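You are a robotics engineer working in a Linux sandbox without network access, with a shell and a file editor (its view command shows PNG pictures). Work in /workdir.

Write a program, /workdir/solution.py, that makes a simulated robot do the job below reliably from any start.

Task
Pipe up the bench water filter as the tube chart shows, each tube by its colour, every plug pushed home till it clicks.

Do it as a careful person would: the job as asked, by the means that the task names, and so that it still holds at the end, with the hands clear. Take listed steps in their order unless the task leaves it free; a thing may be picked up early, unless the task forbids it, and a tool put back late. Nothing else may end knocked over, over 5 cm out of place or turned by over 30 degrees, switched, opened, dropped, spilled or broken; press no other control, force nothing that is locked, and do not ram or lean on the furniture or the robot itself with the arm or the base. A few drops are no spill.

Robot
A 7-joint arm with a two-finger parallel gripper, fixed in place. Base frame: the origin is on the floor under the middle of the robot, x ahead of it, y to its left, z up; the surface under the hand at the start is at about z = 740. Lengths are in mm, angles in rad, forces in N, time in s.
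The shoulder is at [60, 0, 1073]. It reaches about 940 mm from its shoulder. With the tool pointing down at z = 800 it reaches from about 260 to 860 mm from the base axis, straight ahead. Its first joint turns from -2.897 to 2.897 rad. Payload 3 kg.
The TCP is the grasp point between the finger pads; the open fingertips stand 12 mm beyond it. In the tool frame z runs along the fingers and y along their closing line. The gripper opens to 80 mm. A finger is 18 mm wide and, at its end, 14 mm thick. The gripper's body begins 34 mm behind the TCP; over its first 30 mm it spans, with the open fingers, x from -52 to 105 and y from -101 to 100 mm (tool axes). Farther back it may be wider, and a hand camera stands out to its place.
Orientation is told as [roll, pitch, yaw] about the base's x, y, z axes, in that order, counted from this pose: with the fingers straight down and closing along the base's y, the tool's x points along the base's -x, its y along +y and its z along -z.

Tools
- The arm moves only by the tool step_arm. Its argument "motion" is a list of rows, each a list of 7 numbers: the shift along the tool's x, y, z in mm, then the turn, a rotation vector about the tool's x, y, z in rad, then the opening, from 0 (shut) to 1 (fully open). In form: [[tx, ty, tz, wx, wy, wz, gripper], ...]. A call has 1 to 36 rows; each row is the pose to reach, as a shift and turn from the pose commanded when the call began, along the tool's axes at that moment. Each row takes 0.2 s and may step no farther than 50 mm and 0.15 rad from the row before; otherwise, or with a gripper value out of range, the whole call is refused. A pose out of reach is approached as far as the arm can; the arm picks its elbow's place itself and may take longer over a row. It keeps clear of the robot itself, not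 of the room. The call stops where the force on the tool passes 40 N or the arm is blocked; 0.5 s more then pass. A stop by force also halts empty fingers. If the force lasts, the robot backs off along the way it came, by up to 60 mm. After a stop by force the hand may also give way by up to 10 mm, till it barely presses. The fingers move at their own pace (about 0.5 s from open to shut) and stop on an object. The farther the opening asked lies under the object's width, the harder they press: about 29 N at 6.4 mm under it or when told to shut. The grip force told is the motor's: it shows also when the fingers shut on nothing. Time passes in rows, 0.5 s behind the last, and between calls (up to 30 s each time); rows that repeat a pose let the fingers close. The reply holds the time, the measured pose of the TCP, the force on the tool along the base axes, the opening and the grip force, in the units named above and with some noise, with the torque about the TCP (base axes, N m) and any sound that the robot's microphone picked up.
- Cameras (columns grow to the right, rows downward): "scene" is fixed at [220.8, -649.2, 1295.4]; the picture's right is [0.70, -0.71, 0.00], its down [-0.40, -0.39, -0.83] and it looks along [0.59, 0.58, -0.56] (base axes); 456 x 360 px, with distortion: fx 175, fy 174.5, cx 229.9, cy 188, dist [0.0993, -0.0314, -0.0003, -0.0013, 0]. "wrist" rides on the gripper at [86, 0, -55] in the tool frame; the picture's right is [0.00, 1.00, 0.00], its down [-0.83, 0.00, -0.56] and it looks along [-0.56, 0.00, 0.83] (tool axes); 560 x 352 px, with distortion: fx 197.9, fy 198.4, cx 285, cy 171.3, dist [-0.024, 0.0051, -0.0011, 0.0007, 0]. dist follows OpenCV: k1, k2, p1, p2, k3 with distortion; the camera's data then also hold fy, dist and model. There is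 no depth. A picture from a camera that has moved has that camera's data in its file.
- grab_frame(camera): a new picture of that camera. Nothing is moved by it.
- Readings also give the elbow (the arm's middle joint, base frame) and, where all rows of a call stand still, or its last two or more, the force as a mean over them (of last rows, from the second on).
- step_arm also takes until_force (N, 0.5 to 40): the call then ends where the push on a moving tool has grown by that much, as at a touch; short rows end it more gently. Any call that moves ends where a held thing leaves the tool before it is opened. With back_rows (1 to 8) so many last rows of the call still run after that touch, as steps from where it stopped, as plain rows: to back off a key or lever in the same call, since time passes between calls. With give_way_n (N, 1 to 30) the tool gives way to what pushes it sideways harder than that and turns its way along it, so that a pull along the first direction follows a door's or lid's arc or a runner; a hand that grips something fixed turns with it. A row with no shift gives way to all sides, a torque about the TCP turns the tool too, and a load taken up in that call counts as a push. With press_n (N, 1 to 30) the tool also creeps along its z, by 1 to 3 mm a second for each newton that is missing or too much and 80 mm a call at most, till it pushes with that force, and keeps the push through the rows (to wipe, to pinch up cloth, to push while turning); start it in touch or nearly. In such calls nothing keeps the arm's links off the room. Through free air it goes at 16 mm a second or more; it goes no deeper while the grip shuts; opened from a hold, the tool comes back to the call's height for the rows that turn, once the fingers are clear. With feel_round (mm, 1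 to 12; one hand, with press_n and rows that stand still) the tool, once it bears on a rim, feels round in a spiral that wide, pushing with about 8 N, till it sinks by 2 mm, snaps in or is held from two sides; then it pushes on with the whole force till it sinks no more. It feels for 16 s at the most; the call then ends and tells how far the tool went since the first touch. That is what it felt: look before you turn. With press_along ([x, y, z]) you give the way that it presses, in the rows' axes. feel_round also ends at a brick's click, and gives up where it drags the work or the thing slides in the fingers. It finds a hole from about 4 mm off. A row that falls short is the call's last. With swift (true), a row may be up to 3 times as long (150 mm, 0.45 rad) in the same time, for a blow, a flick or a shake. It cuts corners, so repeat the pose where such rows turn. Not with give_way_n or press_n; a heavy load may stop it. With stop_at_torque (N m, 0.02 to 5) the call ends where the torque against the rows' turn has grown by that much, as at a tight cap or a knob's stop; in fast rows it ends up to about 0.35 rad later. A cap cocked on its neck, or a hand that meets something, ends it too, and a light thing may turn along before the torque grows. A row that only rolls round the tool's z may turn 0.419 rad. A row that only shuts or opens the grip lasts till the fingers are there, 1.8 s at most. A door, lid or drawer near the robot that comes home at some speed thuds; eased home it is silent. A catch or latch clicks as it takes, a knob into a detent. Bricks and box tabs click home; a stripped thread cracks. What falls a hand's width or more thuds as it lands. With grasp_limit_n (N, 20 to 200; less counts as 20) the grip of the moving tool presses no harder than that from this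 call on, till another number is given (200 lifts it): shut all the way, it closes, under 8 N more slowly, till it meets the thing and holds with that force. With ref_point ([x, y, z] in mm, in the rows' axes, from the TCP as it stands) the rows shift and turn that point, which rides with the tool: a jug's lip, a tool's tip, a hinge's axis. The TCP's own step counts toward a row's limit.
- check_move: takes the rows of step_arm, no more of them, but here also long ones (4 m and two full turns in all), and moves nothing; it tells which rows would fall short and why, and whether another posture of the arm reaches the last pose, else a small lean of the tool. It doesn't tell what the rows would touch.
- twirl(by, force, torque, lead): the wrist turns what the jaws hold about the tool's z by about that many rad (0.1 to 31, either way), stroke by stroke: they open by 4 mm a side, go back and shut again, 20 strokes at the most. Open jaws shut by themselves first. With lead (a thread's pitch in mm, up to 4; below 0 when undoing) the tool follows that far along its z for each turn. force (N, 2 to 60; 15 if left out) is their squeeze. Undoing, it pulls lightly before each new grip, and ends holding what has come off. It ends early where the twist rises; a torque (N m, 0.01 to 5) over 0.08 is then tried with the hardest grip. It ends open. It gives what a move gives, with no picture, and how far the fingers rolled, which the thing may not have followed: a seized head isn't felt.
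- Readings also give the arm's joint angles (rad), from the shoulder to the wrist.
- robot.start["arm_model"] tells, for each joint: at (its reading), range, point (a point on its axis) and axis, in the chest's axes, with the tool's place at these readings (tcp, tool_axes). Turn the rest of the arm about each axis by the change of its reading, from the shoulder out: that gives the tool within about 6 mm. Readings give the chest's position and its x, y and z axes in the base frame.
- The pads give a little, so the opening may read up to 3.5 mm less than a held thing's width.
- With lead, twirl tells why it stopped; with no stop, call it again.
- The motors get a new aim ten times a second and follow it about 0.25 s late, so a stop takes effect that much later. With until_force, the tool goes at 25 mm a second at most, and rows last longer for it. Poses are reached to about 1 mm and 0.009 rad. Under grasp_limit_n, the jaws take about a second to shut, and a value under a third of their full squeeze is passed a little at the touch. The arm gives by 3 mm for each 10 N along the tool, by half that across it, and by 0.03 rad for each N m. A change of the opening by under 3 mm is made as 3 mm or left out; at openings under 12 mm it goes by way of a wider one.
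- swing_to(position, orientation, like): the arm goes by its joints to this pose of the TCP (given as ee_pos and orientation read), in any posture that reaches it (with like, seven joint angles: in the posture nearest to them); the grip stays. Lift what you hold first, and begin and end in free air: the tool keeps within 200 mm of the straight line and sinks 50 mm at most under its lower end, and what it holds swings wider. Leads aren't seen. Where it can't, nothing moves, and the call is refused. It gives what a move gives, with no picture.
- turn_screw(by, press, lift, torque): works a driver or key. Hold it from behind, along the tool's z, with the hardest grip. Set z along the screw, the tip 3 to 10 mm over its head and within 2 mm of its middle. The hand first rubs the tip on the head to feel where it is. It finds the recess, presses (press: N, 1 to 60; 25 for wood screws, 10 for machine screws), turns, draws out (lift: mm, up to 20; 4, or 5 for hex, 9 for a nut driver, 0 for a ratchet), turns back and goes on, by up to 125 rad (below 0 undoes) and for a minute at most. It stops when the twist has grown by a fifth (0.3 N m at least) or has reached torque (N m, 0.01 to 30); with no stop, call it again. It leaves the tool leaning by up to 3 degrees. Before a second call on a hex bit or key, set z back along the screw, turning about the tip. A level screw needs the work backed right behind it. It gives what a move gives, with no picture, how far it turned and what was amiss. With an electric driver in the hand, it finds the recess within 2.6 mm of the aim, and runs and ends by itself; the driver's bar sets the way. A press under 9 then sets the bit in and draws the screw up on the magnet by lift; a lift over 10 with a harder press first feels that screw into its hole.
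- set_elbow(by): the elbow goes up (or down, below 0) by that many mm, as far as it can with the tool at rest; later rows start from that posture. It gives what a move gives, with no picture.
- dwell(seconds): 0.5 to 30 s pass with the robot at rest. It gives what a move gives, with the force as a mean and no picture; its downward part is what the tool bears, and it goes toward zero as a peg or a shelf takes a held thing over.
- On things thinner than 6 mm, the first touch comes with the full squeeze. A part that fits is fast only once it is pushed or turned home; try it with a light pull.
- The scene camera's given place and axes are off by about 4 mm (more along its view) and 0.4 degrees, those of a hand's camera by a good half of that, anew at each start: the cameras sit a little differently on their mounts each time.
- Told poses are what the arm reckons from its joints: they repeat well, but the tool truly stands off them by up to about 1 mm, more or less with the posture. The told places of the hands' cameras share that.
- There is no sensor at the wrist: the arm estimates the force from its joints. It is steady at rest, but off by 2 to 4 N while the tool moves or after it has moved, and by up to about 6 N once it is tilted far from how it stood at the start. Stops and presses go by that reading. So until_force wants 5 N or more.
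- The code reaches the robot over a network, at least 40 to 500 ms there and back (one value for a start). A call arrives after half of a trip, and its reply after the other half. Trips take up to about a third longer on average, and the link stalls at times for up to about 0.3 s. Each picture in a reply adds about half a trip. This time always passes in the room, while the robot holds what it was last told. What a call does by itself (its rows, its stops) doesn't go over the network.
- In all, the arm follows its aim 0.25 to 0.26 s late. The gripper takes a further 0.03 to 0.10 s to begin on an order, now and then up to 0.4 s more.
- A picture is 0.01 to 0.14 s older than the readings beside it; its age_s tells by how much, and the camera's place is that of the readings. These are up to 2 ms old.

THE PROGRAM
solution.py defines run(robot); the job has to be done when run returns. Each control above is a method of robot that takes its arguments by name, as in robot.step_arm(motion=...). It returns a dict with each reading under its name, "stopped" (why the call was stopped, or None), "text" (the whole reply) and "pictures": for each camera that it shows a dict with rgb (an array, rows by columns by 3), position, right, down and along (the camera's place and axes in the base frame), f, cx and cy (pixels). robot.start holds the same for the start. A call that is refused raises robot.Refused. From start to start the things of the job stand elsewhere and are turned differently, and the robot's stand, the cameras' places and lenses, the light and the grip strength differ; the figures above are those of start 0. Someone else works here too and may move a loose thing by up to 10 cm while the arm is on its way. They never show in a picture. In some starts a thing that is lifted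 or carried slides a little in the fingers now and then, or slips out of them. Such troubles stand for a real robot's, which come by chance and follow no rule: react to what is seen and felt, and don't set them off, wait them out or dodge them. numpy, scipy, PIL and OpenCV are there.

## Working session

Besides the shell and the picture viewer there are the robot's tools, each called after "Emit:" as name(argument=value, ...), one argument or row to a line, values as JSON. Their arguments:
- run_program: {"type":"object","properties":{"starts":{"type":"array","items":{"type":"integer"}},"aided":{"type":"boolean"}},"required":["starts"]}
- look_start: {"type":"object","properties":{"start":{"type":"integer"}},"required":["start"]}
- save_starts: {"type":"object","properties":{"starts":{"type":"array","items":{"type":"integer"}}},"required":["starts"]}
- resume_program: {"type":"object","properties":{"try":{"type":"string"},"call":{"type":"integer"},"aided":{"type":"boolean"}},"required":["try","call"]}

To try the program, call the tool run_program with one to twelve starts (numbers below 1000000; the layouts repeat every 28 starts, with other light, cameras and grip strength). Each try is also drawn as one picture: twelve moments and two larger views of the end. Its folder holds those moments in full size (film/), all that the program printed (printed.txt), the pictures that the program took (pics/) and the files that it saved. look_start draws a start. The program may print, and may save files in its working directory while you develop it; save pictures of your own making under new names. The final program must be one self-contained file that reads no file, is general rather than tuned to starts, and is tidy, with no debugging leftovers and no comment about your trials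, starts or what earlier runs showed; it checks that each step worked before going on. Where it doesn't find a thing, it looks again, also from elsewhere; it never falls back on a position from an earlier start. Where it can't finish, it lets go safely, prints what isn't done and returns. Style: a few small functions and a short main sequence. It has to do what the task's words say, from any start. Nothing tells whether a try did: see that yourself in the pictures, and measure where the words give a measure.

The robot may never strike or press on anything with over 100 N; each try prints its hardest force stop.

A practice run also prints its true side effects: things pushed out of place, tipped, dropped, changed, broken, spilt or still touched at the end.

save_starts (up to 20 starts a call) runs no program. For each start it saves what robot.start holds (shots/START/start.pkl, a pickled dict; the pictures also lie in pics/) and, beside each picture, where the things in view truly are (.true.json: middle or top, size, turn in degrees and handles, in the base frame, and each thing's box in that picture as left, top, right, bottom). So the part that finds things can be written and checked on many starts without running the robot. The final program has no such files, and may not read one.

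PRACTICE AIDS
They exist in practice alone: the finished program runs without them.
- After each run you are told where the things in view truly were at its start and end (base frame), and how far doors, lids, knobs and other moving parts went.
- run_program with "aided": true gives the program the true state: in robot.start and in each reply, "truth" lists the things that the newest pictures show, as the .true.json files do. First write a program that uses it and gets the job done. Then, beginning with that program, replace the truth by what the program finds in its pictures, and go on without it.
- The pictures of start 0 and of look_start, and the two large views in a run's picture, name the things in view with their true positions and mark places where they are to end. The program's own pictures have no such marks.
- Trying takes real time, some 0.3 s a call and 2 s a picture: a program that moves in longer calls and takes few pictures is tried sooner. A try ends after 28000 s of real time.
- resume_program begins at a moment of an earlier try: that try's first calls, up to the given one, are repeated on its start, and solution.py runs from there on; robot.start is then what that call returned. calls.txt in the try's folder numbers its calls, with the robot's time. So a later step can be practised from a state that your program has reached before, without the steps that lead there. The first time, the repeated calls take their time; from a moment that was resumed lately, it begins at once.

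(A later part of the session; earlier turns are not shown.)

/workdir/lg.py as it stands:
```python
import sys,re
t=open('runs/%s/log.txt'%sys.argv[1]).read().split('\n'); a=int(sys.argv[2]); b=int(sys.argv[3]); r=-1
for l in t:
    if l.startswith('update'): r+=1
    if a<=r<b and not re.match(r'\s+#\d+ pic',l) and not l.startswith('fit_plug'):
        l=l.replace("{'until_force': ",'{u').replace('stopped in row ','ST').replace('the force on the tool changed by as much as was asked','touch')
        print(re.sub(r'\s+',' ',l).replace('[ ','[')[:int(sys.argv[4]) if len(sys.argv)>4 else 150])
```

```bash
cd /workdir; python ins.py 020 | sed 's/err [^|]*|//'; grep "elbow\|NOT\|limit\|Looking\|thud" runs/020_*/log.txt | cut -c10-220 | sed 's/  */ /g'
```

```text
runs/020_start1/log.txt
   y83 z47.5 tip z40.3 p0.00 8:-25.0,-0.9,47.0 P(-25,-2,4):-15.6,-0.8,48.0*SNAP P(-2,-3,-2):-15.6,0.2,47.9 
   y-83 z47.4 tip z40.3 p0.00 8:-28.5,-1.2,47.9 P(-27,-4,2):-17.7,-0.2,48.2*SNAP P(-4,-5,-4):-17.8,-0.1,48.1 
   y-27 z48.3 tip z42.3 p0.00 8:-32.7,1.3,49.0 feel:-22.7,-2.0,48.6 P(-26,1,4):-17.0,-0.1,48.3*SNAP P(-3,1,-4):-17.0,-0.1,48.2 
   y137 z48.0 tip z41.3 p0.00 8:-24.8,-0.7,48.2 P(-27,-4,1):-16.1,-0.8,47.8*SNAP P(-4,-4,-7):-16.3,0.2,47.7 
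   y27 z47.8 tip z41.8 p-0.02 8:-24.1,-1.0,48.1 P(-27,-2,2):-16.7,-1.0,48.1*SNAP P(-4,-3,-5):-16.7,0.1,48.0 
   y200 z47.2 tip z38.7 p-0.03 8:-28.5,-0.4,46.9 P(-28,-2,5):-17.3,-0.7,45.9*SNAP P(-4,-1,-4):-17.4,0.3,45.9 
   y-137 z47.3 tip z38.7 p-0.03 8:-27.3,-1.3,48.1 P(-27,-1,7):-17.4,-0.2,47.9*SNAP P(-4,-5,0):-17.5,-0.2,47.8 
   y-200 z46.8 tip z39.7 p-0.03 8:-30.4,-0.8,47.6 feel:-22.7,-0.7,47.6 P(-29,2,5):-17.0,0.4,47.1*SNAP P(-6,-2,-3):-17.1,0.5,47.0 
runs/020_start4/log.txt
   y83 z46.9 tip z40.4 p0.02 8:-31.2,-0.1,45.7 feel:-21.1,-2.4,47.0 P(-27,0,4):-15.5,-0.8,47.1*SNAP P(-6,-1,-1):-15.5,0.2,47.0 
   y-83 z45.9 tip z40.5 p0.03 8:-32.5,-2.1,46.3 feel:-24.6,-0.8,46.4 P(-28,4,5):-18.8,0.0,46.9*SNAP P(-4,0,-1):-18.9,0.1,46.8 
   y-27 z45.6 tip z40.5 p0.03 8:-24.5,-2.7,45.8 P(-30,-3,5):-15.6,0.3,46.3*SNAP P(-4,-4,-1):-15.7,0.3,46.1 
   y137 z46.6 tip z42.4 p0.02 8:-28.5,2.5,47.1 feel:-18.1,-5.9,45.4 P(-28,-1,5):-12.1,0.1,45.5*SNAP P(-4,-2,0):-12.3,0.1,45.4 
   y27 z46.0 tip z40.4 p0.02 8:-29.1,-0.1,46.0 feel:-18.5,-2.9,46.3 P(-29,2,6):-13.1,0.2,46.5*SNAP P(-2,0,-1):-13.2,0.3,46.4 
   y200 z47.5 tip z39.9 p0.00 8:-28.9,0.1,47.9 feel:-18.5,-2.7,47.7 P(-27,-1,4):-12.1,0.1,47.1*SNAP P(-3,0,-3):-12.2,0.1,47.1 
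   y-137 z46.5 tip z39.9 p0.00 8:-28.3,-1.9,47.4 feel:-19.9,-0.9,47.6 P(-28,7,4):-14.4,0.1,47.4*SNAP P(-4,1,-1):-14.4,2.2,47.4 
   y-200 z46.8 tip z39.9 p0.00 8:-24.3,-2.7,48.7 P(-27,1,2):-16.5,-3.0,48.3*SNAP P(-4,-4,-3):-16.6,0.1,48.2 
runs/020_start5/log.txt
   y83 z48.0 tip z41.4 p0.00 8:-23.3,-1.2,47.5 P(-29,-6,2):-16.1,-1.3,47.5*SNAP P(-3,-4,-4):-16.2,-0.2,47.4 
   y-83 z48.0 tip z42.4 p0.00 8:-31.4,-0.8,48.6 feel:-23.2,-0.8,48.6 P(-28,-2,3):-17.3,0.3,48.0*SNAP P(-3,-2,-4):-17.2,0.2,47.8 
   y-27 z48.6 tip z42.4 p0.00 8:-32.1,-0.6,49.3 feel:-22.7,-0.5,48.0 P(-28,-2,0):-17.2,-0.5,48.6*SNAP P(-5,-2,-1):-17.3,-0.4,48.3 
   y137 z49.2 tip z64.9 p0.07 8:-49.0,-0.9,67.7 feel:-40.6,-0.6,67.2 15:-61.1,1.3,68.2 10:-60.8,1.2,70.8 10:-133.5,0.8,71.6 6:-133.6,0.8,18.5 Looking again: the plug did not go in
   y137 z48.6 tip z64.4 p0.09 8:-48.6,-1.5,67.0 feel:-40.9,0.0,66.0 15:-60.9,0.6,66.7 10:-60.7,0.1,70.8 10:-133.1,-0.3,71.1 6:-132.8,-0.2,18.2 Looking again: the plug did not go in
   y137 z48.9 tip z64.9 p0.07 8:-48.1,-1.1,67.9 feel:-39.7,-1.3,67.2 15:-60.9,0.3,67.9 10:-61.1,0.9,70.2 10:-133.0,1.0,70.6 6:-133.6,0.2,17.8 Looking again: the plug did not go in
   y137 z48.1 tip z65.4 p0.09 8:-49.2,-2.1,67.3 feel:-41.2,-0.4,66.0 15:-60.9,0.6,67.1 10:-60.6,0.1,70.7 10:-132.6,0.1,71.7 6:-132.8,0.6,18.9 Looking again: the plug did not go in
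   y137 z49.5 tip z65.4 p0.09 8:-47.9,-0.8,68.3 feel:-39.8,-0.3,67.6 15:-60.9,0.1,69.1 10:-61.2,0.1,70.7 10:-132.8,0.3,71.9 6:-133.2,-0.4,18.8 Looking again: the plug did not go in
   y137 z50.1 tip z65.4 p0.09 8:-48.5,-0.9,68.6 feel:-40.2,0.0,67.9 15:-60.8,1.1,68.6 10:-61.5,0.5,70.9 10:-132.9,-0.1,71.5 6:-133.1,0.1,18.4 Looking again: the plug did not go in
   y137 z48.8 tip z65.4 p0.09 8:-49.0,-1.1,67.1 feel:-40.6,-0.8,66.1 15:-61.3,1.1,67.5 10:-61.3,0.9,70.8 10:-133.2,0.3,71.8 6:-133.8,0.1,18.8 Looking again: the plug did not go in
   y137 z48.5 tip z65.4 p0.09 8:-48.1,-1.1,67.7 feel:-40.3,-1.1,66.6 15:-60.7,0.8,68.0 10:-60.4,0.1,71.3 10:-132.8,0.0,71.5 6:-133.1,0.1,18.9 Looking again: the plug did not go in
   y137 z48.2 tip z64.9 p0.07 8:-49.7,-0.4,67.7 feel:-41.2,-0.7,66.2 15:-60.6,0.8,67.6 10:-60.7,0.7,71.4 10:-133.1,-0.1,72.2 6:-133.1,-0.3,18.6 Looking again: the plug did not go in
   y137 z49.3 tip z65.4 p0.09 8:-49.0,-1.5,67.2 feel:-39.9,-0.3,66.6 15:-61.8,0.9,67.5 10:-61.7,0.6,70.8 10:-133.2,0.3,72.4 6:-133.9,0.3,18.1 Looking again: the plug did not go in
   y137 z49.0 tip z65.4 p0.09 8:-49.5,-1.5,67.0 feel:-40.8,-0.3,65.9 15:-61.1,0.3,67.3 10:-61.6,0.7,71.4 10:-133.0,0.4,71.6 6:-133.2,0.3,18.7 Looking again: the plug did not go in
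   y137 z49.3 tip z64.9 p0.07 8:-48.3,-2.2,68.0 feel:-39.7,-0.6,66.7 15:-60.7,1.1,68.0 10:-60.8,1.1,71.2 10:-132.6,0.7,71.5 6:-133.4,0.3,19.0 Looking again: the plug did not go in
   y137 z48.9 tip z64.4 p0.09 8:-48.3,-1.6,67.9 feel:-40.4,-0.9,66.7 15:-61.2,1.9,67.6 10:-61.1,1.9,70.5 10:-132.8,0.9,71.2 6:-133.1,1.0,18.4 Looking again: the plug did not go in
   y137 z47.7 tip z66.4 p0.09 8:-49.0,-1.9,67.4 feel:-40.6,-0.6,66.6 15:-61.3,1.2,68.3 10:-61.3,1.5,71.3 10:-132.9,1.3,71.7 6:-133.2,0.8,19.1 Looking again: the plug did not go in
   y137 z48.3 tip z65.4 p0.09 8:-48.8,-1.1,67.3 feel:-41.0,-0.5,66.2 15:-61.0,1.1,67.6 10:-60.8,0.6,71.5 10:-132.4,-0.4,71.5 6:-132.6,-0.5,18.9 Looking again: the plug did not go in
   y137 z48.1 tip z65.4 p0.09 8:-50.0,-0.5,66.8 feel:-40.8,-1.5,66.0 15:-60.9,1.1,67.0 10:-61.1,1.4,71.6 10:-133.3,0.8,71.5 6:-134.0,0.3,18.3 Looking again: the plug did not go in
   y137 z49.0 tip z59.4 p0.09 8:-44.0,-0.7,62.2 feel:-35.8,-0.7,60.9 15:-60.8,1.1,62.1 10:-61.3,0.9,71.3 10:-132.9,1.1,72.2 6:-133.8,0.3,19.0 Looking again: the plug did not go in
   y137 z48.5 tip z65.4 p0.09 8:-48.5,-1.6,67.3 feel:-40.7,0.4,66.2 15:-60.8,1.5,67.0 10:-60.7,0.7,71.2 10:-132.6,0.3,71.6 6:-133.3,0.0,17.9 Looking again: the plug did not go in
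   y137 z48.2 tip z64.9 p0.07 8:-48.9,-0.9,67.4 feel:-40.9,-0.6,66.5 15:-61.0,1.1,66.7 10:-60.7,0.9,70.6 10:-132.9,0.5,71.4 6:-133.4,0.1,18.4 Looking again: the plug did not go in
   y137 z48.5 tip z66.4 p0.09 8:-48.8,-2.1,67.9 feel:-40.6,-0.6,67.7 15:-61.1,1.6,68.4 10:-61.0,1.3,70.3 10:-132.7,1.1,70.7 6:-132.9,0.3,17.9 Looking again: the plug did not go in
   y137 z48.4 tip z64.4 p0.09 8:-49.1,-1.4,67.2 feel:-41.1,-1.3,66.0 15:-60.8,0.4,66.9 10:-60.7,-0.3,71.4 10:-132.2,0.2,71.7 6:-133.1,0.1,18.4 Looking again: the plug did not go in
   y137 z48.3 tip z64.4 p0.09 8:-50.5,-1.6,66.6 feel:-41.5,-0.2,66.2 15:-61.8,1.0,67.4 10:-61.3,0.5,70.6 10:-133.1,0.0,71.0 6:-133.5,0.2,18.5 Looking again: the plug did not go in
   y137 z48.7 tip z64.9 p0.07 8:-49.0,-0.5,67.8 feel:-40.8,-1.7,67.2 15:-61.0,0.4,68.3 10:-60.7,0.9,70.5 10:-132.8,0.6,70.9 6:-132.7,-0.1,18.0 Looking again: the plug did not go in
   y137 z48.8 tip z64.9 p0.07 8:-48.3,-1.4,67.8 feel:-39.9,-1.5,67.1 15:-61.2,1.6,68.0 10:-61.1,1.5,71.5 10:-132.9,1.3,72.1 6:-133.0,0.1,19.0 Looking again: the plug did not go in
   y137 z49.3 tip z66.6 p0.19 8:-48.4,-1.4,67.3 feel:-40.2,-0.4,66.1 15:-61.1,0.3,67.2 10:-61.2,0.1,71.4 10:-133.5,0.2,72.2 6:-133.0,0.2,18.9 Looking again: the plug did not go in
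   y137 z48.0 tip z59.4 p0.09 8:-43.5,-0.6,62.1 feel:-35.5,-0.6,61.5 15:-61.3,0.6,62.3 10:-61.5,0.8,70.7 10:-133.3,0.5,71.4 6:-133.6,0.1,18.3 Looking again: the plug did not go in
   y137 z49.5 tip z64.9 p0.07 8:-48.4,-1.3,68.6 feel:-39.1,-1.2,67.7 15:-62.3,0.4,68.9 10:-61.1,1.1,71.4 10:-133.3,1.2,71.8 6:-133.6,1.1,19.0 Looking again: the plug did not go in
   y137 z47.8 tip z66.4 p0.09 8:-48.9,-1.2,67.7 feel:-40.3,-0.8,67.0 15:-61.6,1.4,68.0 10:-61.3,0.6,70.9 10:-133.6,0.5,71.2 6:-133.1,0.3,18.4 Looking again: the plug did not go in
   y137 z48.6 tip z65.4 p0.09 8:-47.5,-1.5,67.5 feel:-39.2,-1.4,66.4 15:-60.9,0.0,67.3 10:-60.6,0.0,71.5 10:-133.3,0.7,72.0 6:-133.3,0.3,19.0 Looking again: the plug did not go in
   y137 z49.0 tip z65.4 p0.09 8:-48.7,-0.7,67.2 feel:-39.9,-0.1,66.2 15:-61.3,0.1,67.3 10:-61.1,0.4,71.1 10:-132.8,1.1,72.0 6:-133.4,0.4,18.8 Looking again: the plug did not go in
runs/020_start6/log.txt
   y83 z46.4 tip z38.4 p-0.02 8:-25.1,0.4,47.1 P(-28,1,8):-16.7,0.6,47.2*SNAP P(-4,2,1):-16.9,-0.4,47.0 
   y-83 z46.7 tip z39.9 p0.00 8:-21.0,0.2,46.6 P(-30,4,4):-13.8,0.3,45.7*SNAP P(-3,3,-3):-13.8,0.4,45.7 
   y-27 z47.9 tip z42.4 p0.02 8:-28.4,-0.8,48.9 feel:-18.9,1.4,47.8 P(-28,-0,5):-13.4,0.3,47.8*SNAP P(-4,-1,1):-13.4,0.3,47.6 
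   y137 z46.3 tip z40.9 p0.00 8:-22.4,0.6,46.3 P(-28,-0,4):-16.0,-0.5,46.2*SNAP P(-3,2,-3):-16.0,-0.5,46.2 
   y27 z47.0 tip z39.4 p-0.02 8:-31.5,-0.1,46.9 feel:-22.7,0.3,48.6 P(-28,0,4):-16.8,0.5,47.4*SNAP P(-3,0,-2):-16.8,-0.5,47.2 
   y200 z47.2 tip z40.9 p0.00 8:-27.5,0.0,48.8 P(-28,1,1):-16.0,0.5,48.0*SNAP P(-4,2,-4):-16.1,0.3,48.0 
   y-137 z45.7 tip z37.4 p-0.02 8:-33.2,0.6,46.0 feel:-24.8,-0.9,46.9 P(-26,3,5):-18.5,0.3,47.0*SNAP P(-3,0,-2):-18.7,0.3,46.9 
   y-200 z47.9 tip z40.4 p-0.02 8:-22.7,0.2,48.6 P(-28,4,2):-14.2,0.3,47.9*SNAP P(-3,-1,-4):-14.3,0.4,47.8 
start1/log.txt: elbow [-56.1, -202.0, 1302.1] [-56.1, -201.0, 1302.8] 0.8999999999999999 None [1.005, -1.044, -0.124, 2.794, -0.195, 1.105, 0.29]
start1/log.txt: elbow [-2.0, 190.2, 1331.0] [63.0, 159.9, 1358.1] 1.5 None [1.977, 0.319, -0.929, 2.442, -0.353, 0.293, 1.342]
start1/log.txt: #49 t91 to [-86.4 -69.3 70. ] at [-87.2 -69.5 70.5] F [-1.7 -2.7 -1.1] w 0.0 35.0 {'until_force': None} stopped in row 3: the held thing left the tool; the commanded pose is now t NOT [1.159
start1/log.txt:Looking again: the plug slipped out or its tube is caught
start1/log.txt: #65 t117 to [-83.9 -53.7 70. ] at [-84.4 -53.7 70.3] F [-1.7 -0.7 -2.2] w 0.0 34.8 {'until_force': None} stopped in row 3: the held thing left the tool; the commanded pose is now t NOT [0.98
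start1/log.txt:Looking again: the plug slipped out or its tube is caught
start1/log.txt: elbow [164.9, 120.1, 1358.0] [164.9, 119.2, 1358.0] 1.0 None [0.552, 0.278, 0.6, 1.93, -0.136, 1.07, 0.421]
start1/log.txt: #206 t382 to [-130. 250. 260.] at [-132.3 252. 263.2] F [-0.1 -2.1 1.4] w 30.3 0.1 NOT [1.03, 0.236, 0.091, 1.925, 0.01, 1.07, 0.325]
start1/log.txt: elbow [114.1, -20.0, 1393.9] [114.1, -20.0, 1393.9] 1.0 None [1.381, -0.216, -0.759, 2.637, -0.262, 0.469, 0.061]
start1/log.txt: #262 t482 to [-124.2 -206.8 70. ] at [-124.5 -207.1 71. ] F [-2.5 -1.2 0.7] w 0.0 34.6 {'until_force': None} stopped in row 3: the held thing left the tool; the commanded pose is now t NO
start1/log.txt:Looking again: the plug slipped out or its tube is caught
start1/log.txt: #279 t509 to [-118.8 -206.8 70. ] at [-119.4 -206.3 69.3] F [-1.2 -1.1 0.4] w 0.0 35.1 {'until_force': None} stopped in row 3: the held thing left the tool; the commanded pose is now t NO
start1/log.txt:Looking again: the plug slipped out or its tube is caught
start4/log.txt: elbow [-64.8, -196.0, 1302.2] [-64.9, -196.0, 1302.9] 1.0999999999999996 None [0.969, -1.045, -0.096, 2.801, -0.161, 1.091, 0.262]
start4/log.txt: elbow [123.0, -37.9, 1391.1] [123.0, -37.9, 1391.1] 1.1000000000000005 None [1.34, -0.208, -1.014, 2.883, -0.082, 0.005, -0.384]
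start4/log.txt: elbow [225.1, 94.0, 1339.1] [225.9, 73.1, 1345.0] 1.3000000000000007 None [-2.423, -0.372, 2.429, 1.852, 0.195, 1.084, -0.855]
start4/log.txt: elbow [54.0, -98.9, 1384.0] [46.1, -78.0, 1390.0] 1.1999999999999993 None [-2.311, 0.429, 2.595, 2.841, -0.26, 0.51, -0.262]
start4/log.txt: elbow [-25.0, 123.9, 1363.0] [30.0, 81.1, 1387.9] 1.4000000000000057 None [-0.171, -0.246, 1.131, 2.358, 0.281, 1.012, -0.016]
start4/log.txt: elbow [47.1, -85.9, 1388.1] [37.0, -57.9, 1394.1] 1.200000000000017 None [0.691, -0.407, -0.382, 2.854, -0.124, 0.487, -0.356]
start4/log.txt: elbow [-17.0, 97.0, 1374.9] [0.0, 48.9, 1390.0] 1.5 None [-0.11, -0.422, 0.539, 2.827, 0.576, 0.555, -0.857]
start4/log.txt: elbow [54.2, -99.8, 1383.9] [46.9, -78.9, 1389.8] 1.2000000000000455 None [0.834, -0.426, -0.555, 2.85, -0.26, 0.483, -0.264]
start4/log.txt: elbow [71.8, -148.9, 1363.0] [48.9, -84.9, 1388.0] 1.599999999999966 None [0.873, -0.438, -0.597, 2.847, -0.304, 0.497, -0.234]
start4/log.txt: elbow [51.0, -91.1, 1385.9] [44.0, -72.0, 1390.9] 1.3000000000000114 None [0.791, -0.419, -0.501, 2.843, -0.225, 0.496, -0.288]
start5/log.txt: elbow [-32.0, -217.1, 1298.8] [-69.0, -192.0, 1304.1] 1.1999999999999997 None [0.951, -1.042, -0.08, 2.798, -0.147, 1.094, 0.246]
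start5/log.txt: elbow [94.8, -71.2, 1390.0] [83.1, -52.9, 1393.9] 1.200000000000001 None [0.974, -0.3, -0.635, 3.014, -0.965, 0.016, 0.524]
start5/log.txt: elbow [-126.8, 34.9, 1338.8] [-126.8, 34.9, 1338.8] 1.0 None [0.089, -0.805, 0.675, 3.032, 0.791, 0.737, -0.731]
start5/log.txt: elbow [-66.0, 92.3, 1360.0] [34.9, 45.0, 1395.0] 1.7000000000000028 None [0.527, -0.197, 0.681, 2.421, 0.195, 0.976, 0.291]
start5/log.txt: elbow [-125.9, 35.9, 1339.1] [-125.9, 35.9, 1339.1] 1.0 None [0.086, -0.803, 0.677, 3.03, 0.787, 0.74, -0.73]
start5/log.txt: elbow [-120.0, 29.0, 1343.8] [-120.0, 29.0, 1343.8] 1.0 None [0.115, -0.782, 0.644, 3.03, 0.747, 0.712, -0.696]
start5/log.txt: elbow [-119.0, 29.0, 1344.1] [-119.0, 29.0, 1344.1] 1.0 None [0.117, -0.778, 0.642, 3.03, 0.747, 0.714, -0.7]
start5/log.txt: elbow [105.1, 18.1, 1396.1] [105.1, 18.1, 1396.1] 0.8999999999999773 None [1.847, -0.192, -0.621, 2.423, -0.082, 0.967, 0.496]
start5/log.txt: elbow [33.0, -204.8, 1326.1] [27.9, -197.9, 1330.8] 1.0 None [1.129, -0.831, -0.745, 3.032, -0.756, 0.719, 0.295]
start5/log.txt: elbow [161.8, -68.0, 1376.0] [156.1, -42.0, 1382.0] 1.1000000000000227 None [1.831, -0.188, -1.642, 2.218, -0.286, 1.012, -0.433]
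start5/log.txt: elbow [-131.0, 40.2, 1335.0] [-130.0, 40.0, 1336.1] 1.0 None [0.068, -0.815, 0.702, 3.028, 0.81, 0.745, -0.74]
start5/log.txt: elbow [-60.9, 89.1, 1363.0] [0.1, 59.0, 1387.9] 1.3000000000000114 None [0.19, -0.29, 1.007, 2.414, 0.328, 1.002, 0.188]
start5/log.txt: #156 t303 to [-130. -250. 260.] at [-68.6 -62.7 124.8] F [-1.1 -0.9 1.2] w 55.2 0.0 NOT oached as far as the arm can: row 1 (row 1: joint 6, 7 at its end (1 is at the shoulder); short by 1
start5/log.txt: #158 t304 to [-230. 0. 220.] at [-150. -31.4 170.7] F [ 0.2 -2.3 0.1] w 55.2 0.1 NOT oached as far as the arm can: row 3 (row 3: joint 6, 7 at its end (1 is at the shoulder); short b
start5/log.txt: #160 t306 to [-130. 250. 260.] at [-150.1 -27.3 170.7] F [ 0.3 -2.4 0.9] w 55.2 0.0 NOT oached as far as the arm can: row 1 (row 1: joint 6, 7 at its end (1 is at the shoulder); short b
start5/log.txt:Looking again: the plug did not go in
start5/log.txt: #182 t360 to [-130. 300. 260.] at [-132.6 167.9 145. ] F [-0.2 -1.8 0.7] w 30.4 0.0 NOT oached as far as the arm can: row 2 (row 2: joint 6, 7 at its end (1 is at the shoulder); short b
start5/log.txt: #184 t362 to [-230. 50. 220.] at [-160.8 135.1 164.4] F [ 0.2 -1.2 0.5] w 30.4 0.0 NOT oached as far as the arm can: row 2 (row 2: joint 6, 7 at its end (1 is at the shoulder); short b
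start5/log.txt: #186 t363 to [-130. -200. 260.] at [-160.4 125.5 166. ] F [-1.3 -0.1 1.3] w 30.4 0.0 NOT oached as far as the arm can: row 1 (row 1: joint 6, 7 at its end (1 is at the shoulder); short b
start5/log.txt:Looking again: the plug did not go in
start5/log.txt: #208 t415 to [-130. 200. 260.] at [-132.1 148.8 147.5] F [-0.6 -1.8 1.3] w 30.4 0.1 NOT oached as far as the arm can: row 3 (row 3: joint 6, 7 at its end (1 is at the shoulder); short b
< truncated lines 107-136 >
...1 0.2] w 30.4 0.1 NOT oached as far as the arm can: row 1 (row 1: joint 6, 7 at its end (1 is at the shoulder); short b
start5/log.txt:Looking again: the plug did not go in
start5/log.txt: #416 t859 to [-130. 300. 260.] at [-132.8 167.1 144.7] F [ 0.1 -1.2 1.3] w 30.4 0.1 NOT oached as far as the arm can: row 2 (row 2: joint 6, 7 at its end (1 is at the shoulder); short b
start5/log.txt: #418 t861 to [-230. 50. 220.] at [-160.8 134.4 164.8] F [ 1.4 -1.8 -0.5] w 30.4 0.1 NOT oached as far as the arm can: row 2 (row 2: joint 6, 7 at its end (1 is at the shoulder); short b
start5/log.txt: #420 t862 to [-130. -200. 260.] at [-160.3 124.9 165.8] F [ 0.9 -1.8 -0.2] w 30.4 0.1 NOT oached as far as the arm can: row 1 (row 1: joint 6, 7 at its end (1 is at the shoulder); short b
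start5/log.txt:Looking again: the plug did not go in
start5/log.txt: #442 t914 to [-130. 200. 260.] at [-132.8 148.8 147.5] F [ 0. -2.7 0.8] w 30.4 0.1 NOT oached as far as the arm can: row 3 (row 3: joint 6, 7 at its end (1 is at the shoulder); short b
start5/log.txt: #444 t916 to [-230. -50. 220.] at [-178.6 57.3 179.1] F [ 0.5 -1.2 0.7] w 30.4 0.0 NOT oached as far as the arm can: row 3 (row 3: joint 6, 7 at its end (1 is at the shoulder); short b
start5/log.txt: #446 t917 to [-130. -300. 260.] at [-177.1 45.2 179.4] F [ 0.1 -0.6 0.6] w 30.4 0.0 NOT oached as far as the arm can: row 1 (row 1: joint 6, 7 at its end (1 is at the shoulder); short b
start5/log.txt:Looking again: the plug did not go in
start5/log.txt: #468 t970 to [-130. 250. 260.] at [-132.3 159.2 146.7] F [-0.1 -3. -0.2] w 29.5 0.0 NOT oached as far as the arm can: row 3 (row 3: joint 6, 7 at its end (1 is at the shoulder); short b
start5/log.txt: #470 t972 to [-230. 0. 220.] at [-171.7 97.5 173.6] F [-0.9 -1.9 1. ] w 29.5 0.1 NOT oached as far as the arm can: row 3 (row 3: joint 6, 7 at its end (1 is at the shoulder); short b
start5/log.txt: #472 t973 to [-130. -250. 260.] at [-170.9 84.6 174. ] F [-1.2 -0.8 1.7] w 29.5 0.0 NOT oached as far as the arm can: row 1 (row 1: joint 6, 7 at its end (1 is at the shoulder); short b
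start5/log.txt:Looking again: the plug did not go in
start5/log.txt: #494 t1025 to [-130. 300. 260.] at [-132.4 168.6 145.1] F [-0.8 -2.3 -0.5] w 29.5 0.0 NOT oached as far as the arm can: row 2 (row 2: joint 6, 7 at its end (1 is at the shoulder); short 
start5/log.txt: #496 t1026 to [-230. 50. 220.] at [-160.3 136.6 164.8] F [ 1. -0.8 0.3] w 29.5 0.1 NOT oached as far as the arm can: row 2 (row 2: joint 6, 7 at its end (1 is at the shoulder); short 
start5/log.txt: #498 t1028 to [-130. -200. 260.] at [-159.5 126.8 166. ] F [-0.1 0.3 0.5] w 29.5 0.1 NOT oached as far as the arm can: row 1 (row 1: joint 6, 7 at its end (1 is at the shoulder); short 
start5/log.txt:Looking again: the plug did not go in
start5/log.txt: #520 t1080 to [-130. 200. 260.] at [-132.3 149.4 146.9] F [ 0.6 -0.6 0.1] w 29.5 0.0 NOT oached as far as the arm can: row 3 (row 3: joint 6, 7 at its end (1 is at the shoulder); short 
start5/log.txt: #522 t1082 to [-230. -50. 220.] at [-178.3 57. 178.7] F [ 0.8 -0.8 0.6] w 29.5 0.0 NOT oached as far as the arm can: row 3 (row 3: joint 6, 7 at its end (1 is at the shoulder); short 
start5/log.txt: #524 t1083 to [-130. -300. 260.] at [-177.4 45. 179.4] F [ 1.2 -1.3 0.2] w 29.5 0.1 NOT oached as far as the arm can: row 1 (row 1: joint 6, 7 at its end (1 is at the shoulder); short 
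start5/log.txt:Looking again: the plug did not go in
start5/log.txt: #546 t1136 to [-130. 250. 260.] at [-131.9 158.6 147.3] F [ 0.6 -1.4 1.1] w 30.1 0.1 NOT oached as far as the arm can: row 3 (row 3: joint 6, 7 at its end (1 is at the shoulder); short 
start5/log.txt: #548 t1138 to [-230. 0. 220.] at [-170.7 96.7 173.6] F [ 0.7 -0.8 0.3] w 30.1 0.0 NOT oached as far as the arm can: row 3 (row 3: joint 6, 7 at its end (1 is at the shoulder); short 
start5/log.txt: #550 t1139 to [-130. -250. 260.] at [-170.2 86.5 174.5] F [0.8 0. 0.5] w 30.1 0.0 NOT oached as far as the arm can: row 1 (row 1: joint 6, 7 at its end (1 is at the shoulder); short by 
start5/log.txt:Looking again: the plug did not go in
start5/log.txt: #572 t1191 to [-130. 300. 260.] at [-133.6 169.9 146.8] F [ 1.8 -4. 0. ] w 30.3 0.1 NOT oached as far as the arm can: row 3 (row 3: joint 6, 7 at its end (1 is at the shoulder); short 
start5/log.txt: #574 t1192 to [-230. 50. 220.] at [-161.9 136.6 165.2] F [ 0.6 -1.1 -0.3] w 30.3 0.1 NOT oached as far as the arm can: row 2 (row 2: joint 6, 7 at its end (1 is at the shoulder); short 
start5/log.txt: #576 t1194 to [-130. -200. 260.] at [-161.1 126.6 166.3] F [-0.3 -1.1 0.4] w 30.3 0.1 NOT oached as far as the arm can: row 1 (row 1: joint 6, 7 at its end (1 is at the shoulder); short 
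start5/log.txt:Looking again: the plug did not go in
start5/log.txt: #598 t1247 to [-130. 200. 260.] at [-133.3 148.8 147.8] F [ 0.6 -2.2 -0.1] w 29.5 0.1 NOT oached as far as the arm can: row 3 (row 3: joint 6, 7 at its end (1 is at the shoulder); short 
start5/log.txt: #600 t1248 to [-230. -50. 220.] at [-181.7 48.4 181.3] F [ 0.2 -0.9 -0.7] w 29.5 0.2 NOT oached as far as the arm can: row 4 (row 4: joint 6, 7 at its end (1 is at the shoulder); short 
start5/log.txt: #602 t1250 to [-130. -300. 260.] at [-181.1 36.7 182.2] F [ 0.3 -0.8 0.6] w 29.5 0.1 NOT oached as far as the arm can: row 1 (row 1: joint 6, 7 at its end (1 is at the shoulder); short 
start5/log.txt:Looking again: the plug did not go in
start5/log.txt: #624 t1302 to [-130. 250. 260.] at [-132.8 159.6 147. ] F [-0.4 -2.3 0.7] w 29.5 0.0 NOT oached as far as the arm can: row 3 (row 3: joint 6, 7 at its end (1 is at the shoulder); short 
start5/log.txt: #626 t1304 to [-230. 0. 220.] at [-171.2 96.7 173.2] F [ 1.7 -1.1 0.7] w 29.5 0.0 NOT oached as far as the arm can: row 3 (row 3: joint 6, 7 at its end (1 is at the shoulder); short 
start5/log.txt: #628 t1305 to [-130. -250. 260.] at [-170.4 87.5 174.4] F [-0.8 -1.4 -1. ] w 29.5 0.0 NOT oached as far as the arm can: row 1 (row 1: joint 6, 7 at its end (1 is at the shoulder); short 
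start5/log.txt:Looking again: the plug did not go in
start5/log.txt: #650 t1358 to [-130. 300. 260.] at [-132.2 167.7 143.8] F [ 1.1 -3.8 0.1] w 29.5 0.1 NOT oached as far as the arm can: row 2 (row 2: joint 6, 7 at its end (1 is at the shoulder); short 
start5/log.txt: #652 t1360 to [-230. 50. 220.] at [-165.8 127.6 167.9] F [ 0. -1.3 0.4] w 29.5 0.1 NOT oached as far as the arm can: row 3 (row 3: joint 6, 7 at its end (1 is at the shoulder); short 
start5/log.txt: #654 t1361 to [-130. -200. 260.] at [-164.7 117.8 168.6] F [ 0.6 -1.8 -0.2] w 29.5 0.1 NOT oached as far as the arm can: row 1 (row 1: joint 6, 7 at its end (1 is at the shoulder); short 
start5/log.txt:Looking again: the plug did not go in
start5/log.txt: #676 t1413 to [-130. 200. 260.] at [-132.7 148.8 146.8] F [ 0.2 -1.2 0.2] w 29.5 0.0 NOT oached as far as the arm can: row 3 (row 3: joint 6, 7 at its end (1 is at the shoulder); short 
start5/log.txt: #678 t1415 to [-230. -50. 220.] at [-177.6 57.7 178.4] F [ 1.2 -0.8 0. ] w 29.5 0.0 NOT oached as far as the arm can: row 3 (row 3: joint 6, 7 at its end (1 is at the shoulder); short 
start5/log.txt: #680 t1416 to [-130. -300. 260.] at [-175.9 45.2 179.4] F [-0.1 -2.5 -0.7] w 29.5 0.1 NOT oached as far as the arm can: row 1 (row 1: joint 6, 7 at its end (1 is at the shoulder); short 
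start5/log.txt:Looking again: the plug did not go in
start5/log.txt: #702 t1469 to [-130. 250. 260.] at [-132.6 159.2 146.7] F [ 0.5 -3.5 -0.4] w 30.1 0.0 NOT oached as far as the arm can: row 3 (row 3: joint 6, 7 at its end (1 is at the shoulder); short 
start5/log.txt: #704 t1471 to [-230. 0. 220.] at [-171.4 97.6 173.7] F [-0.4 -1.3 0.2] w 30.1 0.2 NOT oached as far as the arm can: row 3 (row 3: joint 6, 7 at its end (1 is at the shoulder); short 
start5/log.txt: #706 t1472 to [-130. -250. 260.] at [-170.5 85.1 174.7] F [ 0.6 -0.6 0.6] w 30.1 0.1 NOT oached as far as the arm can: row 1 (row 1: joint 6, 7 at its end (1 is at the shoulder); short 
start5/log.txt:Looking again: the plug did not go in
start5/log.txt: #728 t1525 to [-130. 300. 260.] at [-133.5 170.8 146.4] F [ 0.5 -3.7 0. ] w 30.4 0.1 NOT oached as far as the arm can: row 3 (row 3: joint 6, 7 at its end (1 is at the shoulder); short 
start5/log.txt: #730 t1526 to [-230. 50. 220.] at [-161.5 136.5 165.4] F [ 0.2 -0.2 -0.2] w 30.4 0.0 NOT oached as far as the arm can: row 2 (row 2: joint 6, 7 at its end (1 is at the shoulder); short 
start5/log.txt: #732 t1527 to [-130. -200. 260.] at [-160.8 126.6 166.1] F [-0.2 -1.5 -0.1] w 30.4 0.0 NOT oached as far as the arm can: row 1 (row 1: joint 6, 7 at its end (1 is at the shoulder); short 
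start5/log.txt:Looking again: the plug did not go in
start5/log.txt: #754 t1580 to [-130. 200. 260.] at [-132. 149.5 147.9] F [ 0.8 -1.6 -0.6] w 30.3 0.0 NOT oached as far as the arm can: row 3 (row 3: joint 6, 7 at its end (1 is at the shoulder); short 
start5/log.txt: #756 t1582 to [-230. -50. 220.] at [-177.7 57. 178.9] F [ 0. -1.6 -2.4] w 30.3 0.1 NOT oached as far as the arm can: row 3 (row 3: joint 6, 7 at its end (1 is at the shoulder); short 
start5/log.txt: #758 t1583 to [-130. -300. 260.] at [-176.5 45.3 179.9] F [ 0. -1.3 0.3] w 30.3 0.1 NOT oached as far as the arm can: row 1 (row 1: joint 6, 7 at its end (1 is at the shoulder); short 
start5/log.txt:Looking again: the plug did not go in
start5/log.txt: #780 t1636 to [-130. 250. 260.] at [-132.6 159.7 146.8] F [ 0.6 -3.4 -0.5] w 30.4 0.0 NOT oached as far as the arm can: row 3 (row 3: joint 6, 7 at its end (1 is at the shoulder); short 
start5/log.txt: #782 t1638 to [-230. 0. 220.] at [-171.5 97.1 173.7] F [ 1.9 -1.9 -0.1] w 30.4 0.0 NOT oached as far as the arm can: row 3 (row 3: joint 6, 7 at its end (1 is at the shoulder); short 
start5/log.txt: #784 t1639 to [-130. -250. 260.] at [-171.1 85.3 174.2] F [ 1.3 -2. -0.9] w 30.4 0.1 NOT oached as far as the arm can: row 1 (row 1: joint 6, 7 at its end (1 is at the shoulder); short 
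start5/log.txt:Looking again: the plug did not go in
start5/log.txt: #806 t1691 to [-130. 300. 260.] at [-132.2 167.7 146.2] F [ 1.2 -2.8 -0.6] w 30.1 0.1 NOT oached as far as the arm can: row 2 (row 2: joint 6, 7 at its end (1 is at the shoulder); short 
start5/log.txt: #808 t1693 to [-230. 50. 220.] at [-160.8 135.2 164.8] F [ 0.7 -1.7 -1. ] w 30.1 0.0 NOT oached as far as the arm can: row 2 (row 2: joint 6, 7 at its end (1 is at the shoulder); short 
start5/log.txt: #810 t1694 to [-130. -200. 260.] at [-159.7 125.4 165.9] F [-0.1 -1.6 0. ] w 30.1 0.0 NOT oached as far as the arm can: row 1 (row 1: joint 6, 7 at its end (1 is at the shoulder); short 
start5/log.txt:Looking again: the plug did not go in
start5/log.txt: #832 t1749 to [-130. 200. 260.] at [-132.8 148. 147.7] F [ 1.1 -2.7 -0.8] w 29.5 0.1 NOT oached as far as the arm can: row 3 (row 3: joint 6, 7 at its end (1 is at the shoulder); short 
start5/log.txt: #834 t1751 to [-230. -50. 220.] at [-182. 49.1 181.5] F [ 1.2 -2.3 -0.5] w 29.5 0.0 NOT oached as far as the arm can: row 4 (row 4: joint 6, 7 at its end (1 is at the shoulder); short 
start5/log.txt: #836 t1752 to [-130. -300. 260.] at [-181.2 37.6 181.7] F [ 0.1 -1.5 0.3] w 29.5 0.0 NOT oached as far as the arm can: row 1 (row 1: joint 6, 7 at its end (1 is at the shoulder); short 
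start5/log.txt:Looking again: the plug did not go in
start5/log.txt: #858 t1805 to [-130. 250. 260.] at [-133.3 159.6 147.9] F [ 0.4 -2.3 0.1] w 30.1 0.1 NOT oached as far as the arm can: row 3 (row 3: joint 6, 7 at its end (1 is at the shoulder); short 
start5/log.txt: #860 t1807 to [-230. 0. 220.] at [-172.6 97.3 173.8] F [ 0.1 -2.9 0.1] w 30.1 0.1 NOT oached as far as the arm can: row 3 (row 3: joint 6, 7 at its end (1 is at the shoulder); short 
start5/log.txt: #862 t1808 to [-130. -250. 260.] at [-171.4 86.1 174.5] F [ 0.4 -1.3 -0.7] w 30.1 0.0 NOT oached as far as the arm can: row 1 (row 1: joint 6, 7 at its end (1 is at the shoulder); short 
start5/log.txt:Looking again: the plug did not go in
start5/log.txt: #884 t1861 to [-130. 300. 260.] at [-133.2 169.8 145.9] F [ 0.5 -3.5 0.5] w 30.4 0.2 NOT oached as far as the arm can: row 3 (row 3: joint 6, 7 at its end (1 is at the shoulder); short 
start5/log.txt: #886 t1862 to [-230. 50. 220.] at [-160.5 137. 164.4] F [ 1.9 -1.3 -0.3] w 30.4 0.1 NOT oached as far as the arm can: row 2 (row 2: joint 6, 7 at its end (1 is at the shoulder); short 
start5/log.txt: #888 t1864 to [-130. -200. 260.] at [-160.6 126.8 166. ] F [-0.7 -0. 0.2] w 30.4 0.1 NOT oached as far as the arm can: row 1 (row 1: joint 6, 7 at its end (1 is at the shoulder); short 
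start5/log.txt:Looking again: the plug did not go in
start5/log.txt: #910 t1916 to [-130. 200. 260.] at [-132. 149.1 147.3] F [ 0.6 -1. 0.8] w 29.5 0.0 NOT oached as far as the arm can: row 3 (row 3: joint 6, 7 at its end (1 is at the shoulder); short 
start5/log.txt: #912 t1918 to [-230. -50. 220.] at [-182.1 48.8 181.4] F [ 0.9 -1.2 -1.2] w 29.5 0.0 NOT oached as far as the arm can: row 4 (row 4: joint 6, 7 at its end (1 is at the shoulder); short 
start5/log.txt: #914 t1919 to [-130. -300. 260.] at [-181.5 37. 181.9] F [ 1.1 -1.3 -0.2] w 29.5 0.0 NOT oached as far as the arm can: row 1 (row 1: joint 6, 7 at its end (1 is at the shoulder); short 
start5/log.txt:Looking again: the plug did not go in
start6/log.txt: elbow [-0.1, -236.0, 1289.8] [-24.9, -222.9, 1297.0] 1.1999999999999997 None [1.133, -1.065, -0.222, 2.793, -0.312, 1.127, 0.394]
start6/log.txt: elbow [149.1, 84.9, 1375.9] [149.1, 84.9, 1375.9] 1.0 None [0.164, 0.185, 1.005, 2.112, -0.138, 1.026, 0.457]
start6/log.txt: elbow [74.1, -50.0, 1395.0] [74.1, -50.0, 1395.0] 1.0 None [1.054, -0.342, -0.468, 2.789, -0.248, 0.476, 0.019]
start6/log.txt: elbow [154.2, 82.9, 1374.1] [119.0, 97.9, 1379.1] 1.8999999999999773 None [0.733, 0.11, 0.415, 2.115, -0.014, 1.012, 0.372]
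start6/log.txt: #204 t415 to [-17. 137.5 46.2] at [-14.3 136.6 49.3] F [1. 0.1 1.2] w 30.2 0.1 NOT [1.22, 0.653, -0.253, 2.07, 0.466, 0.19, -0.199]
start6/log.txt: elbow [90.1, -73.0, 1390.2] [76.0, -54.0, 1394.9] 1.3000000000000114 None [1.084, -0.349, -0.501, 2.793, -0.279, 0.473, 0.042]
start6/log.txt: #220 t443 to [-123.3 325.5 70. ] at [-123.3 325.9 69.3] F [ 1.1 -0.1 1.3] w 0.0 21.4 {'until_force': None} stopped in row 3: the held thing left the tool; the commanded pose is now t NO
start6/log.txt:Looking again: the plug slipped out or its tube is caught
start6/log.txt: elbow [95.0, -70.1, 1389.9] [78.0, -51.1, 1394.9] 1.3000000000000114 None [1.168, -0.354, -0.456, 2.798, -0.298, 0.487, 0.183]
start6/log.txt: elbow [117.0, -111.1, 1374.9] [43.1, -11.9, 1399.0] 2.1000000000000227 None [0.637, -0.318, 0.005, 2.8, 0.066, 0.454, -0.202]
start6/log.txt:Looking again: something lies under the fingers
start6/log.txt: #332 t652 to [ -15.3 -199.6 47.8] at [ -12.1 -200.4 50.8] F [2.1 1.2 1.7] w 30.2 0.0 NOT [0.127, 0.744, 0.255, 1.864, -0.182, 0.339, -0.328]
```

```bash
cd /workdir; python lg.py 020_start5 5 8 330 | grep -v "NOT oached\|^ pre\|elbow" | cut -c1-210 | head -44; grep -m3 "NOT oached" runs/020_start5/log.txt | sed 's/  */ /g' | cut -c1-330
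```

```text
update filled [2, 5] pic 32 y (-126,144,7,-0.3) (-144,321,9,0.4) | r(under y) (-119,342,8,0.3) (-141,435,9,0.1) | b (3,-364,8,-0.6)
choose yellow([-126.02 144.11 7.15 -0.28 0. ])
 #139 t270 to [-121.2 142.7 19. ] at [-119.3 142.8 20.1] F [-0.4 -3.8 2.6] w 30.3 0.1 {u6} 
 #140 t271 to [-121.2 142.7 15. ] at [-119.8 142.8 15.7] F [0.3 -3.5 1.5] w 30.3 0.0 {u6} 
 #141 t273 to [-121.2 142.7 15. ] at [-119.7 142.9 15.8] F [-0.4 -2.9 1.5] w 15.1 37.6 
pick [9.4 -0. 6.5 -0.27]
 #142 t274 to [-121.2 142.7 70. ] at [-120.4 142.5 70.6] F [0.4 -2.3 0.3] w 15.1 36.6 {uNone} 
 #143 t277 to [-140. -27. 70.] at [-139.1 -27.3 70.8] F [1.1 -2.8 0.3] w 15.1 37.1 {uNone} 
 #144 t278 to [-62. -27. 70.] at [-61.2 -27.1 71.4] F [-0.7 -2. 0.3] w 15.1 36.4 {uNone} 
seen_in_hand [-68.57 -27.15 62.79 -0. 0. ] true [-68.04 -25.94 64.4 0. 0. ]
 #146 t281 to [-39.5 -27. 48.6] at [-38.4 -26.9 50. ] F [-1. -2.5 0.2] w 15.1 36.9 {u8} 
 #148 t283 to [-22.5 -27. 48.6] at [-32.1 -27.6 49.3] F [-0.1 -3. -0.4] w 15.1 37.4 {u8} ST6: touch 
 #149 t288 feel press to [-32.1 -27.6 49.3] at [-22.7 -28.5 48. ] F [-1.6 -3.3 1.4] w 15.1 37.2 ST4: it sank and bears again, or is held from two sides; the commanded pose is now the measured one 
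 #150 t292 press to [-22.7 -28.5 48. ] at [-17.2 -28.5 48.6] F [-28.4 -1.5 0.2] w 15.1 37.3 snap
 #151 t293 press to [-10.2 -28.5 48.6] at [-17.3 -28.4 48.3] F [-4.6 -1.5 -0.7] w 15.1 37.2 
push_home ok
 #152 t294 to [-18.3 -28.4 48.3] at [-17.2 -28.5 48.9] F [0.3 -0.7 0. ] w 30.1 0.0 
 #153 t297 to [-18.3 -28.4 115. ] at [-18.9 -28.8 86.4] F [-0.1 -2.7 -0.7] w 30.1 0.0 {u8} 
 #154 t299 to [-62. -47. 71.4] at [-61.9 -46.7 71.4] F [-0.2 -1.5 1. ] w 55.2 0.0 {u8} 
 #155 t302 to [-62. -47. 115.] at [-62.5 -46.6 114.8] F [0.6 -2.5 0. ] w 55.2 0.0 {u8} 
update filled [2, 4, 5] pic 38 y (-159,138,7,1.1) | r(under gy) | b (5,-367,6,-0.6)
choose yellow([-158.67 137.97 6.93 1.13 -0.05])
 #166 t316 to [-156. 144.3 19. ] at [-156. 143.9 18.2] F [-1.3 -1.6 1.3] w 32.2 0.0 {u6} 
 #167 t318 to [-156. 144.3 15. ] at [-156.2 143.9 15.3] F [-0.1 -1.4 1.9] w 32.2 0.1 {u6} 
 #168 t320 to [-156. 144.3 15. ] at [-156.1 143.9 15.3] F [-0.1 -1.5 1.9] w 15.4 36.8 
pick [7.63 0. 6.94 -0.26]
 #169 t322 to [-156. 144.3 70. ] at [-156.5 143.8 70.1] F [0.4 -1.4 0.9] w 15.4 37.3 {u10} 
 #170 t327 to [-62. 137. 70.] at [-63.5 136.3 69.7] F [0.3 -2.8 0. ] w 15.4 37.0 {u10} 
seen_in_hand [-69.28 136.25 60.25 0. 0.04] true [-72.3 136.69 62.21 0. 0.07]
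 #172 t328 to [-40.9 137. 49.2] at [-63.3 136.5 69.6] F [0.4 -2.9 0. ] w 15.4 36.6 {u8} 
 #174 t331 to [-23.9 136.5 69.6] at [-49. 135.1 67.7] F [-0.6 -2.2 0. ] w 15.4 37.0 {u8} 
 #175 t344 feel press to [-49. 135.1 67.7] at [-40.6 134.4 67.2] F [-0.4 -2.7 1.3] w 15.4 37.0 
SETBACK in push_home the plug did not go in
 #176 t346 to [-62. 134.4 67.2] at [-61.1 135.3 68.2] F [0.9 -2.1 1.2] w 15.4 37.6 {u15} 
 #177 t346 to [-62. 134.4 70. ] at [-60.8 135.2 70.8] F [0.5 -1.9 -0.2] w 15.4 36.5 {u10} 
 #178 t350 to [-134. 132.8 70. ] at [-133.5 133.8 71.6] F [1.9 -0.5 0.4] w 15.4 36.9 {u10} 
 #179 t353 to [-134. 132.8 17. ] at [-133.6 133.8 18.5] F [-1. -1. 1.7] w 15.4 37.3 {u6} 
Looking again: the plug did not go in
 #181 t359 to [-134.6 132.8 115. ] at [-133. 133.7 115.9] F [0. -0.7 0.1] w 30.4 0.1 {u8} 
update filled [2, 4, 5] pic 44 y (-135,131,9,0.9) | r (-118,342,8,0.3) (-140,436,7,0.2) | b(under y) 
choose yellow([-134.93 130.5 8.7 0.89 -0.08])
 #192 t372 to [-130.6 136.1 19. ] at [-130.4 136. 18.4] F [-0.6 -0.9 2. ] w 30.4 0.1 {u6} 
 #193 t374 to [-130.6 136.1 15. ] at [-130.5 135.6 14.6] F [-0.5 -2.1 1.5] w 30.4 0.0 {u6} 
 #194 t375 to [-130.6 136.1 15. ] at [-130.4 135.7 14.8] F [-0.4 -1.9 1.4] w 15.8 37.0 
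 #156 t303 to [-130. -250. 260.] at [-68.6 -62.7 124.8] F [-1.1 -0.9 1.2] w 55.2 0.0 NOT oached as far as the arm can: row 1 (row 1: joint 6, 7 at its end (1 is at the shoulder); short by 17.0 mm and 0.035 rad) j[-2.122, -0.511, 2.433, 2.087, -2.302, -0.569, 2.063]
 #158 t304 to [-230. 0. 220.] at [-150. -31.4 170.7] F [ 0.2 -2.3 0.1] w 55.2 0.1 NOT oached as far as the arm can: row 3 (row 3: joint 6, 7 at its end (1 is at the shoulder); short by 20.0 mm and 0.017 rad) j[-1.587, -0.307, 1.916, 2.381, -2.382, -0.565, 2.093]
 #160 t306 to [-130. 250. 260.] at [-150.1 -27.3 170.7] F [ 0.3 -2.4 0.9] w 55.2 0.0 NOT oached as far as the arm can: row 1 (row 1: joint 6, 7 at its end (1 is at the shoulder); short by 33.0 mm and 0.035 rad) j[-1.552, -0.312, 1.888, 2.386, -2.37, -0.567, 2.091]
```

```bash
cd /workdir && for r in 020_start1 020_start6; do grep -B7 "held thing left" runs/$r/log.txt | grep -v "pic \|fit_plug\|plan_grasp" | sed 's/  */ /g' | cut -c1-130; done | head -40
```

```text
 #45 t86 to [-86.3 -69. 19. ] at [-86.4 -69.2 20. ] F [-1.5 -1.6 1.4] w 33.0 0.1 {'until_force': 6} 
 #46 t88 to [-86.3 -69. 15. ] at [-86.4 -69.3 17.2] F [-1.2 -0.4 4.7] w 33.0 0.4 {'until_force': 6} 
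 #48 t90 to [-86.4 -69.3 18.2] at [-86.7 -69.6 19.1] F [-1.3 -0.3 -0.3] w 15.0 44.9 
pick [ 8.75 -0. 9.54 -0.26]
 #49 t91 to [-86.4 -69.3 70. ] at [-87.2 -69.5 70.5] F [-1.7 -2.7 -1.1] w 0.0 35.0 {'until_force': None} stopped in row 3: the hel
--
choose green([-89.29 -51.46 8.43 -0.44 0. ])
 #62 t112 to [-83.9 -53.7 19. ] at [-83.8 -53.8 19.2] F [-1.3 -0.5 1.8] w 33.0 0.0 {'until_force': 6} 
 #63 t114 to [-83.9 -53.7 15. ] at [-83.9 -53.5 15.2] F [-0.7 0.3 2.9] w 33.0 0.0 {'until_force': 6} 
 #64 t115 to [-83.9 -53.7 15. ] at [-83.9 -53.5 15.2] F [-0.9 0.2 1.9] w 15.0 44.6 
pick [ 7.5 -0. 5.17 -0.26]
 #65 t117 to [-83.9 -53.7 70. ] at [-84.4 -53.7 70.3] F [-1.7 -0.7 -2.2] w 0.0 34.8 {'until_force': None} stopped in row 3: the he
--
choose blue([-130.13 -206.65 8.1 -0.12 0. ])
 #259 t478 to [-124.2 -206.8 19. ] at [-124.4 -207.3 20.2] F [-2.4 -1.3 2.5] w 32.6 0.0 {'until_force': 6} 
 #260 t479 to [-124.2 -206.8 15. ] at [-124.4 -207. 16. ] F [-2. -0. 3.3] w 32.6 0.1 {'until_force': 6} 
 #261 t481 to [-124.2 -206.8 15. ] at [-124.4 -207. 16.1] F [-1.8 -0.1 3.6] w 15.0 44.7 
pick [ 7.79 0. 6.2 -0.27]
 #262 t482 to [-124.2 -206.8 70. ] at [-124.5 -207.1 71. ] F [-2.5 -1.2 0.7] w 0.0 34.6 {'until_force': None} stopped in row 3: th
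--
choose blue([-124.14 -206.32 8.02 -0.11 0. ])
 #275 t504 to [-118.7 -206.6 19. ] at [-119. -207.1 18.4] F [-2.4 -1.1 2.6] w 33.0 0.0 {'until_force': 6} 
 #276 t505 to [-118.7 -206.6 15. ] at [-118.8 -206.8 15.3] F [-2.3 -0.2 3.9] w 33.0 0.0 {'until_force': 6} 
 #278 t507 to [-118.8 -206.8 16.3] at [-118.9 -206.5 16. ] F [-3.3 -0.4 2.5] w 15.0 45.2 
pick [ 7.57 -0. 6.32 -0.26]
 #279 t509 to [-118.8 -206.8 70. ] at [-119.4 -206.3 69.3] F [-1.2 -1.1 0.4] w 0.0 35.1 {'until_force': None} stopped in row 3: th
choose red([-129.91 324.63 7.89 0.13 0. ])
 #217 t438 to [-123.3 325.5 19. ] at [-123.3 326. 18.1] F [0. 0.3 1.3] w 30.2 0.0 {'until_force': 6} 
 #218 t440 to [-123.3 325.5 15. ] at [-123. 326.5 15. ] F [ 1.5 -0.5 2.8] w 30.2 0.0 {'until_force': 6} 
 #219 t441 to [-123.3 325.5 15. ] at [-123.1 326.4 15. ] F [ 1.5 -0.5 2.8] w 15.4 29.8 
pick [ 7.96 -0. 5.33 -0.26]
 #220 t443 to [-123.3 325.5 70. ] at [-123.3 325.9 69.3] F [ 1.1 -0.1 1.3] w 0.0 21.4 {'until_force': None} stopped in row 3: the 
```

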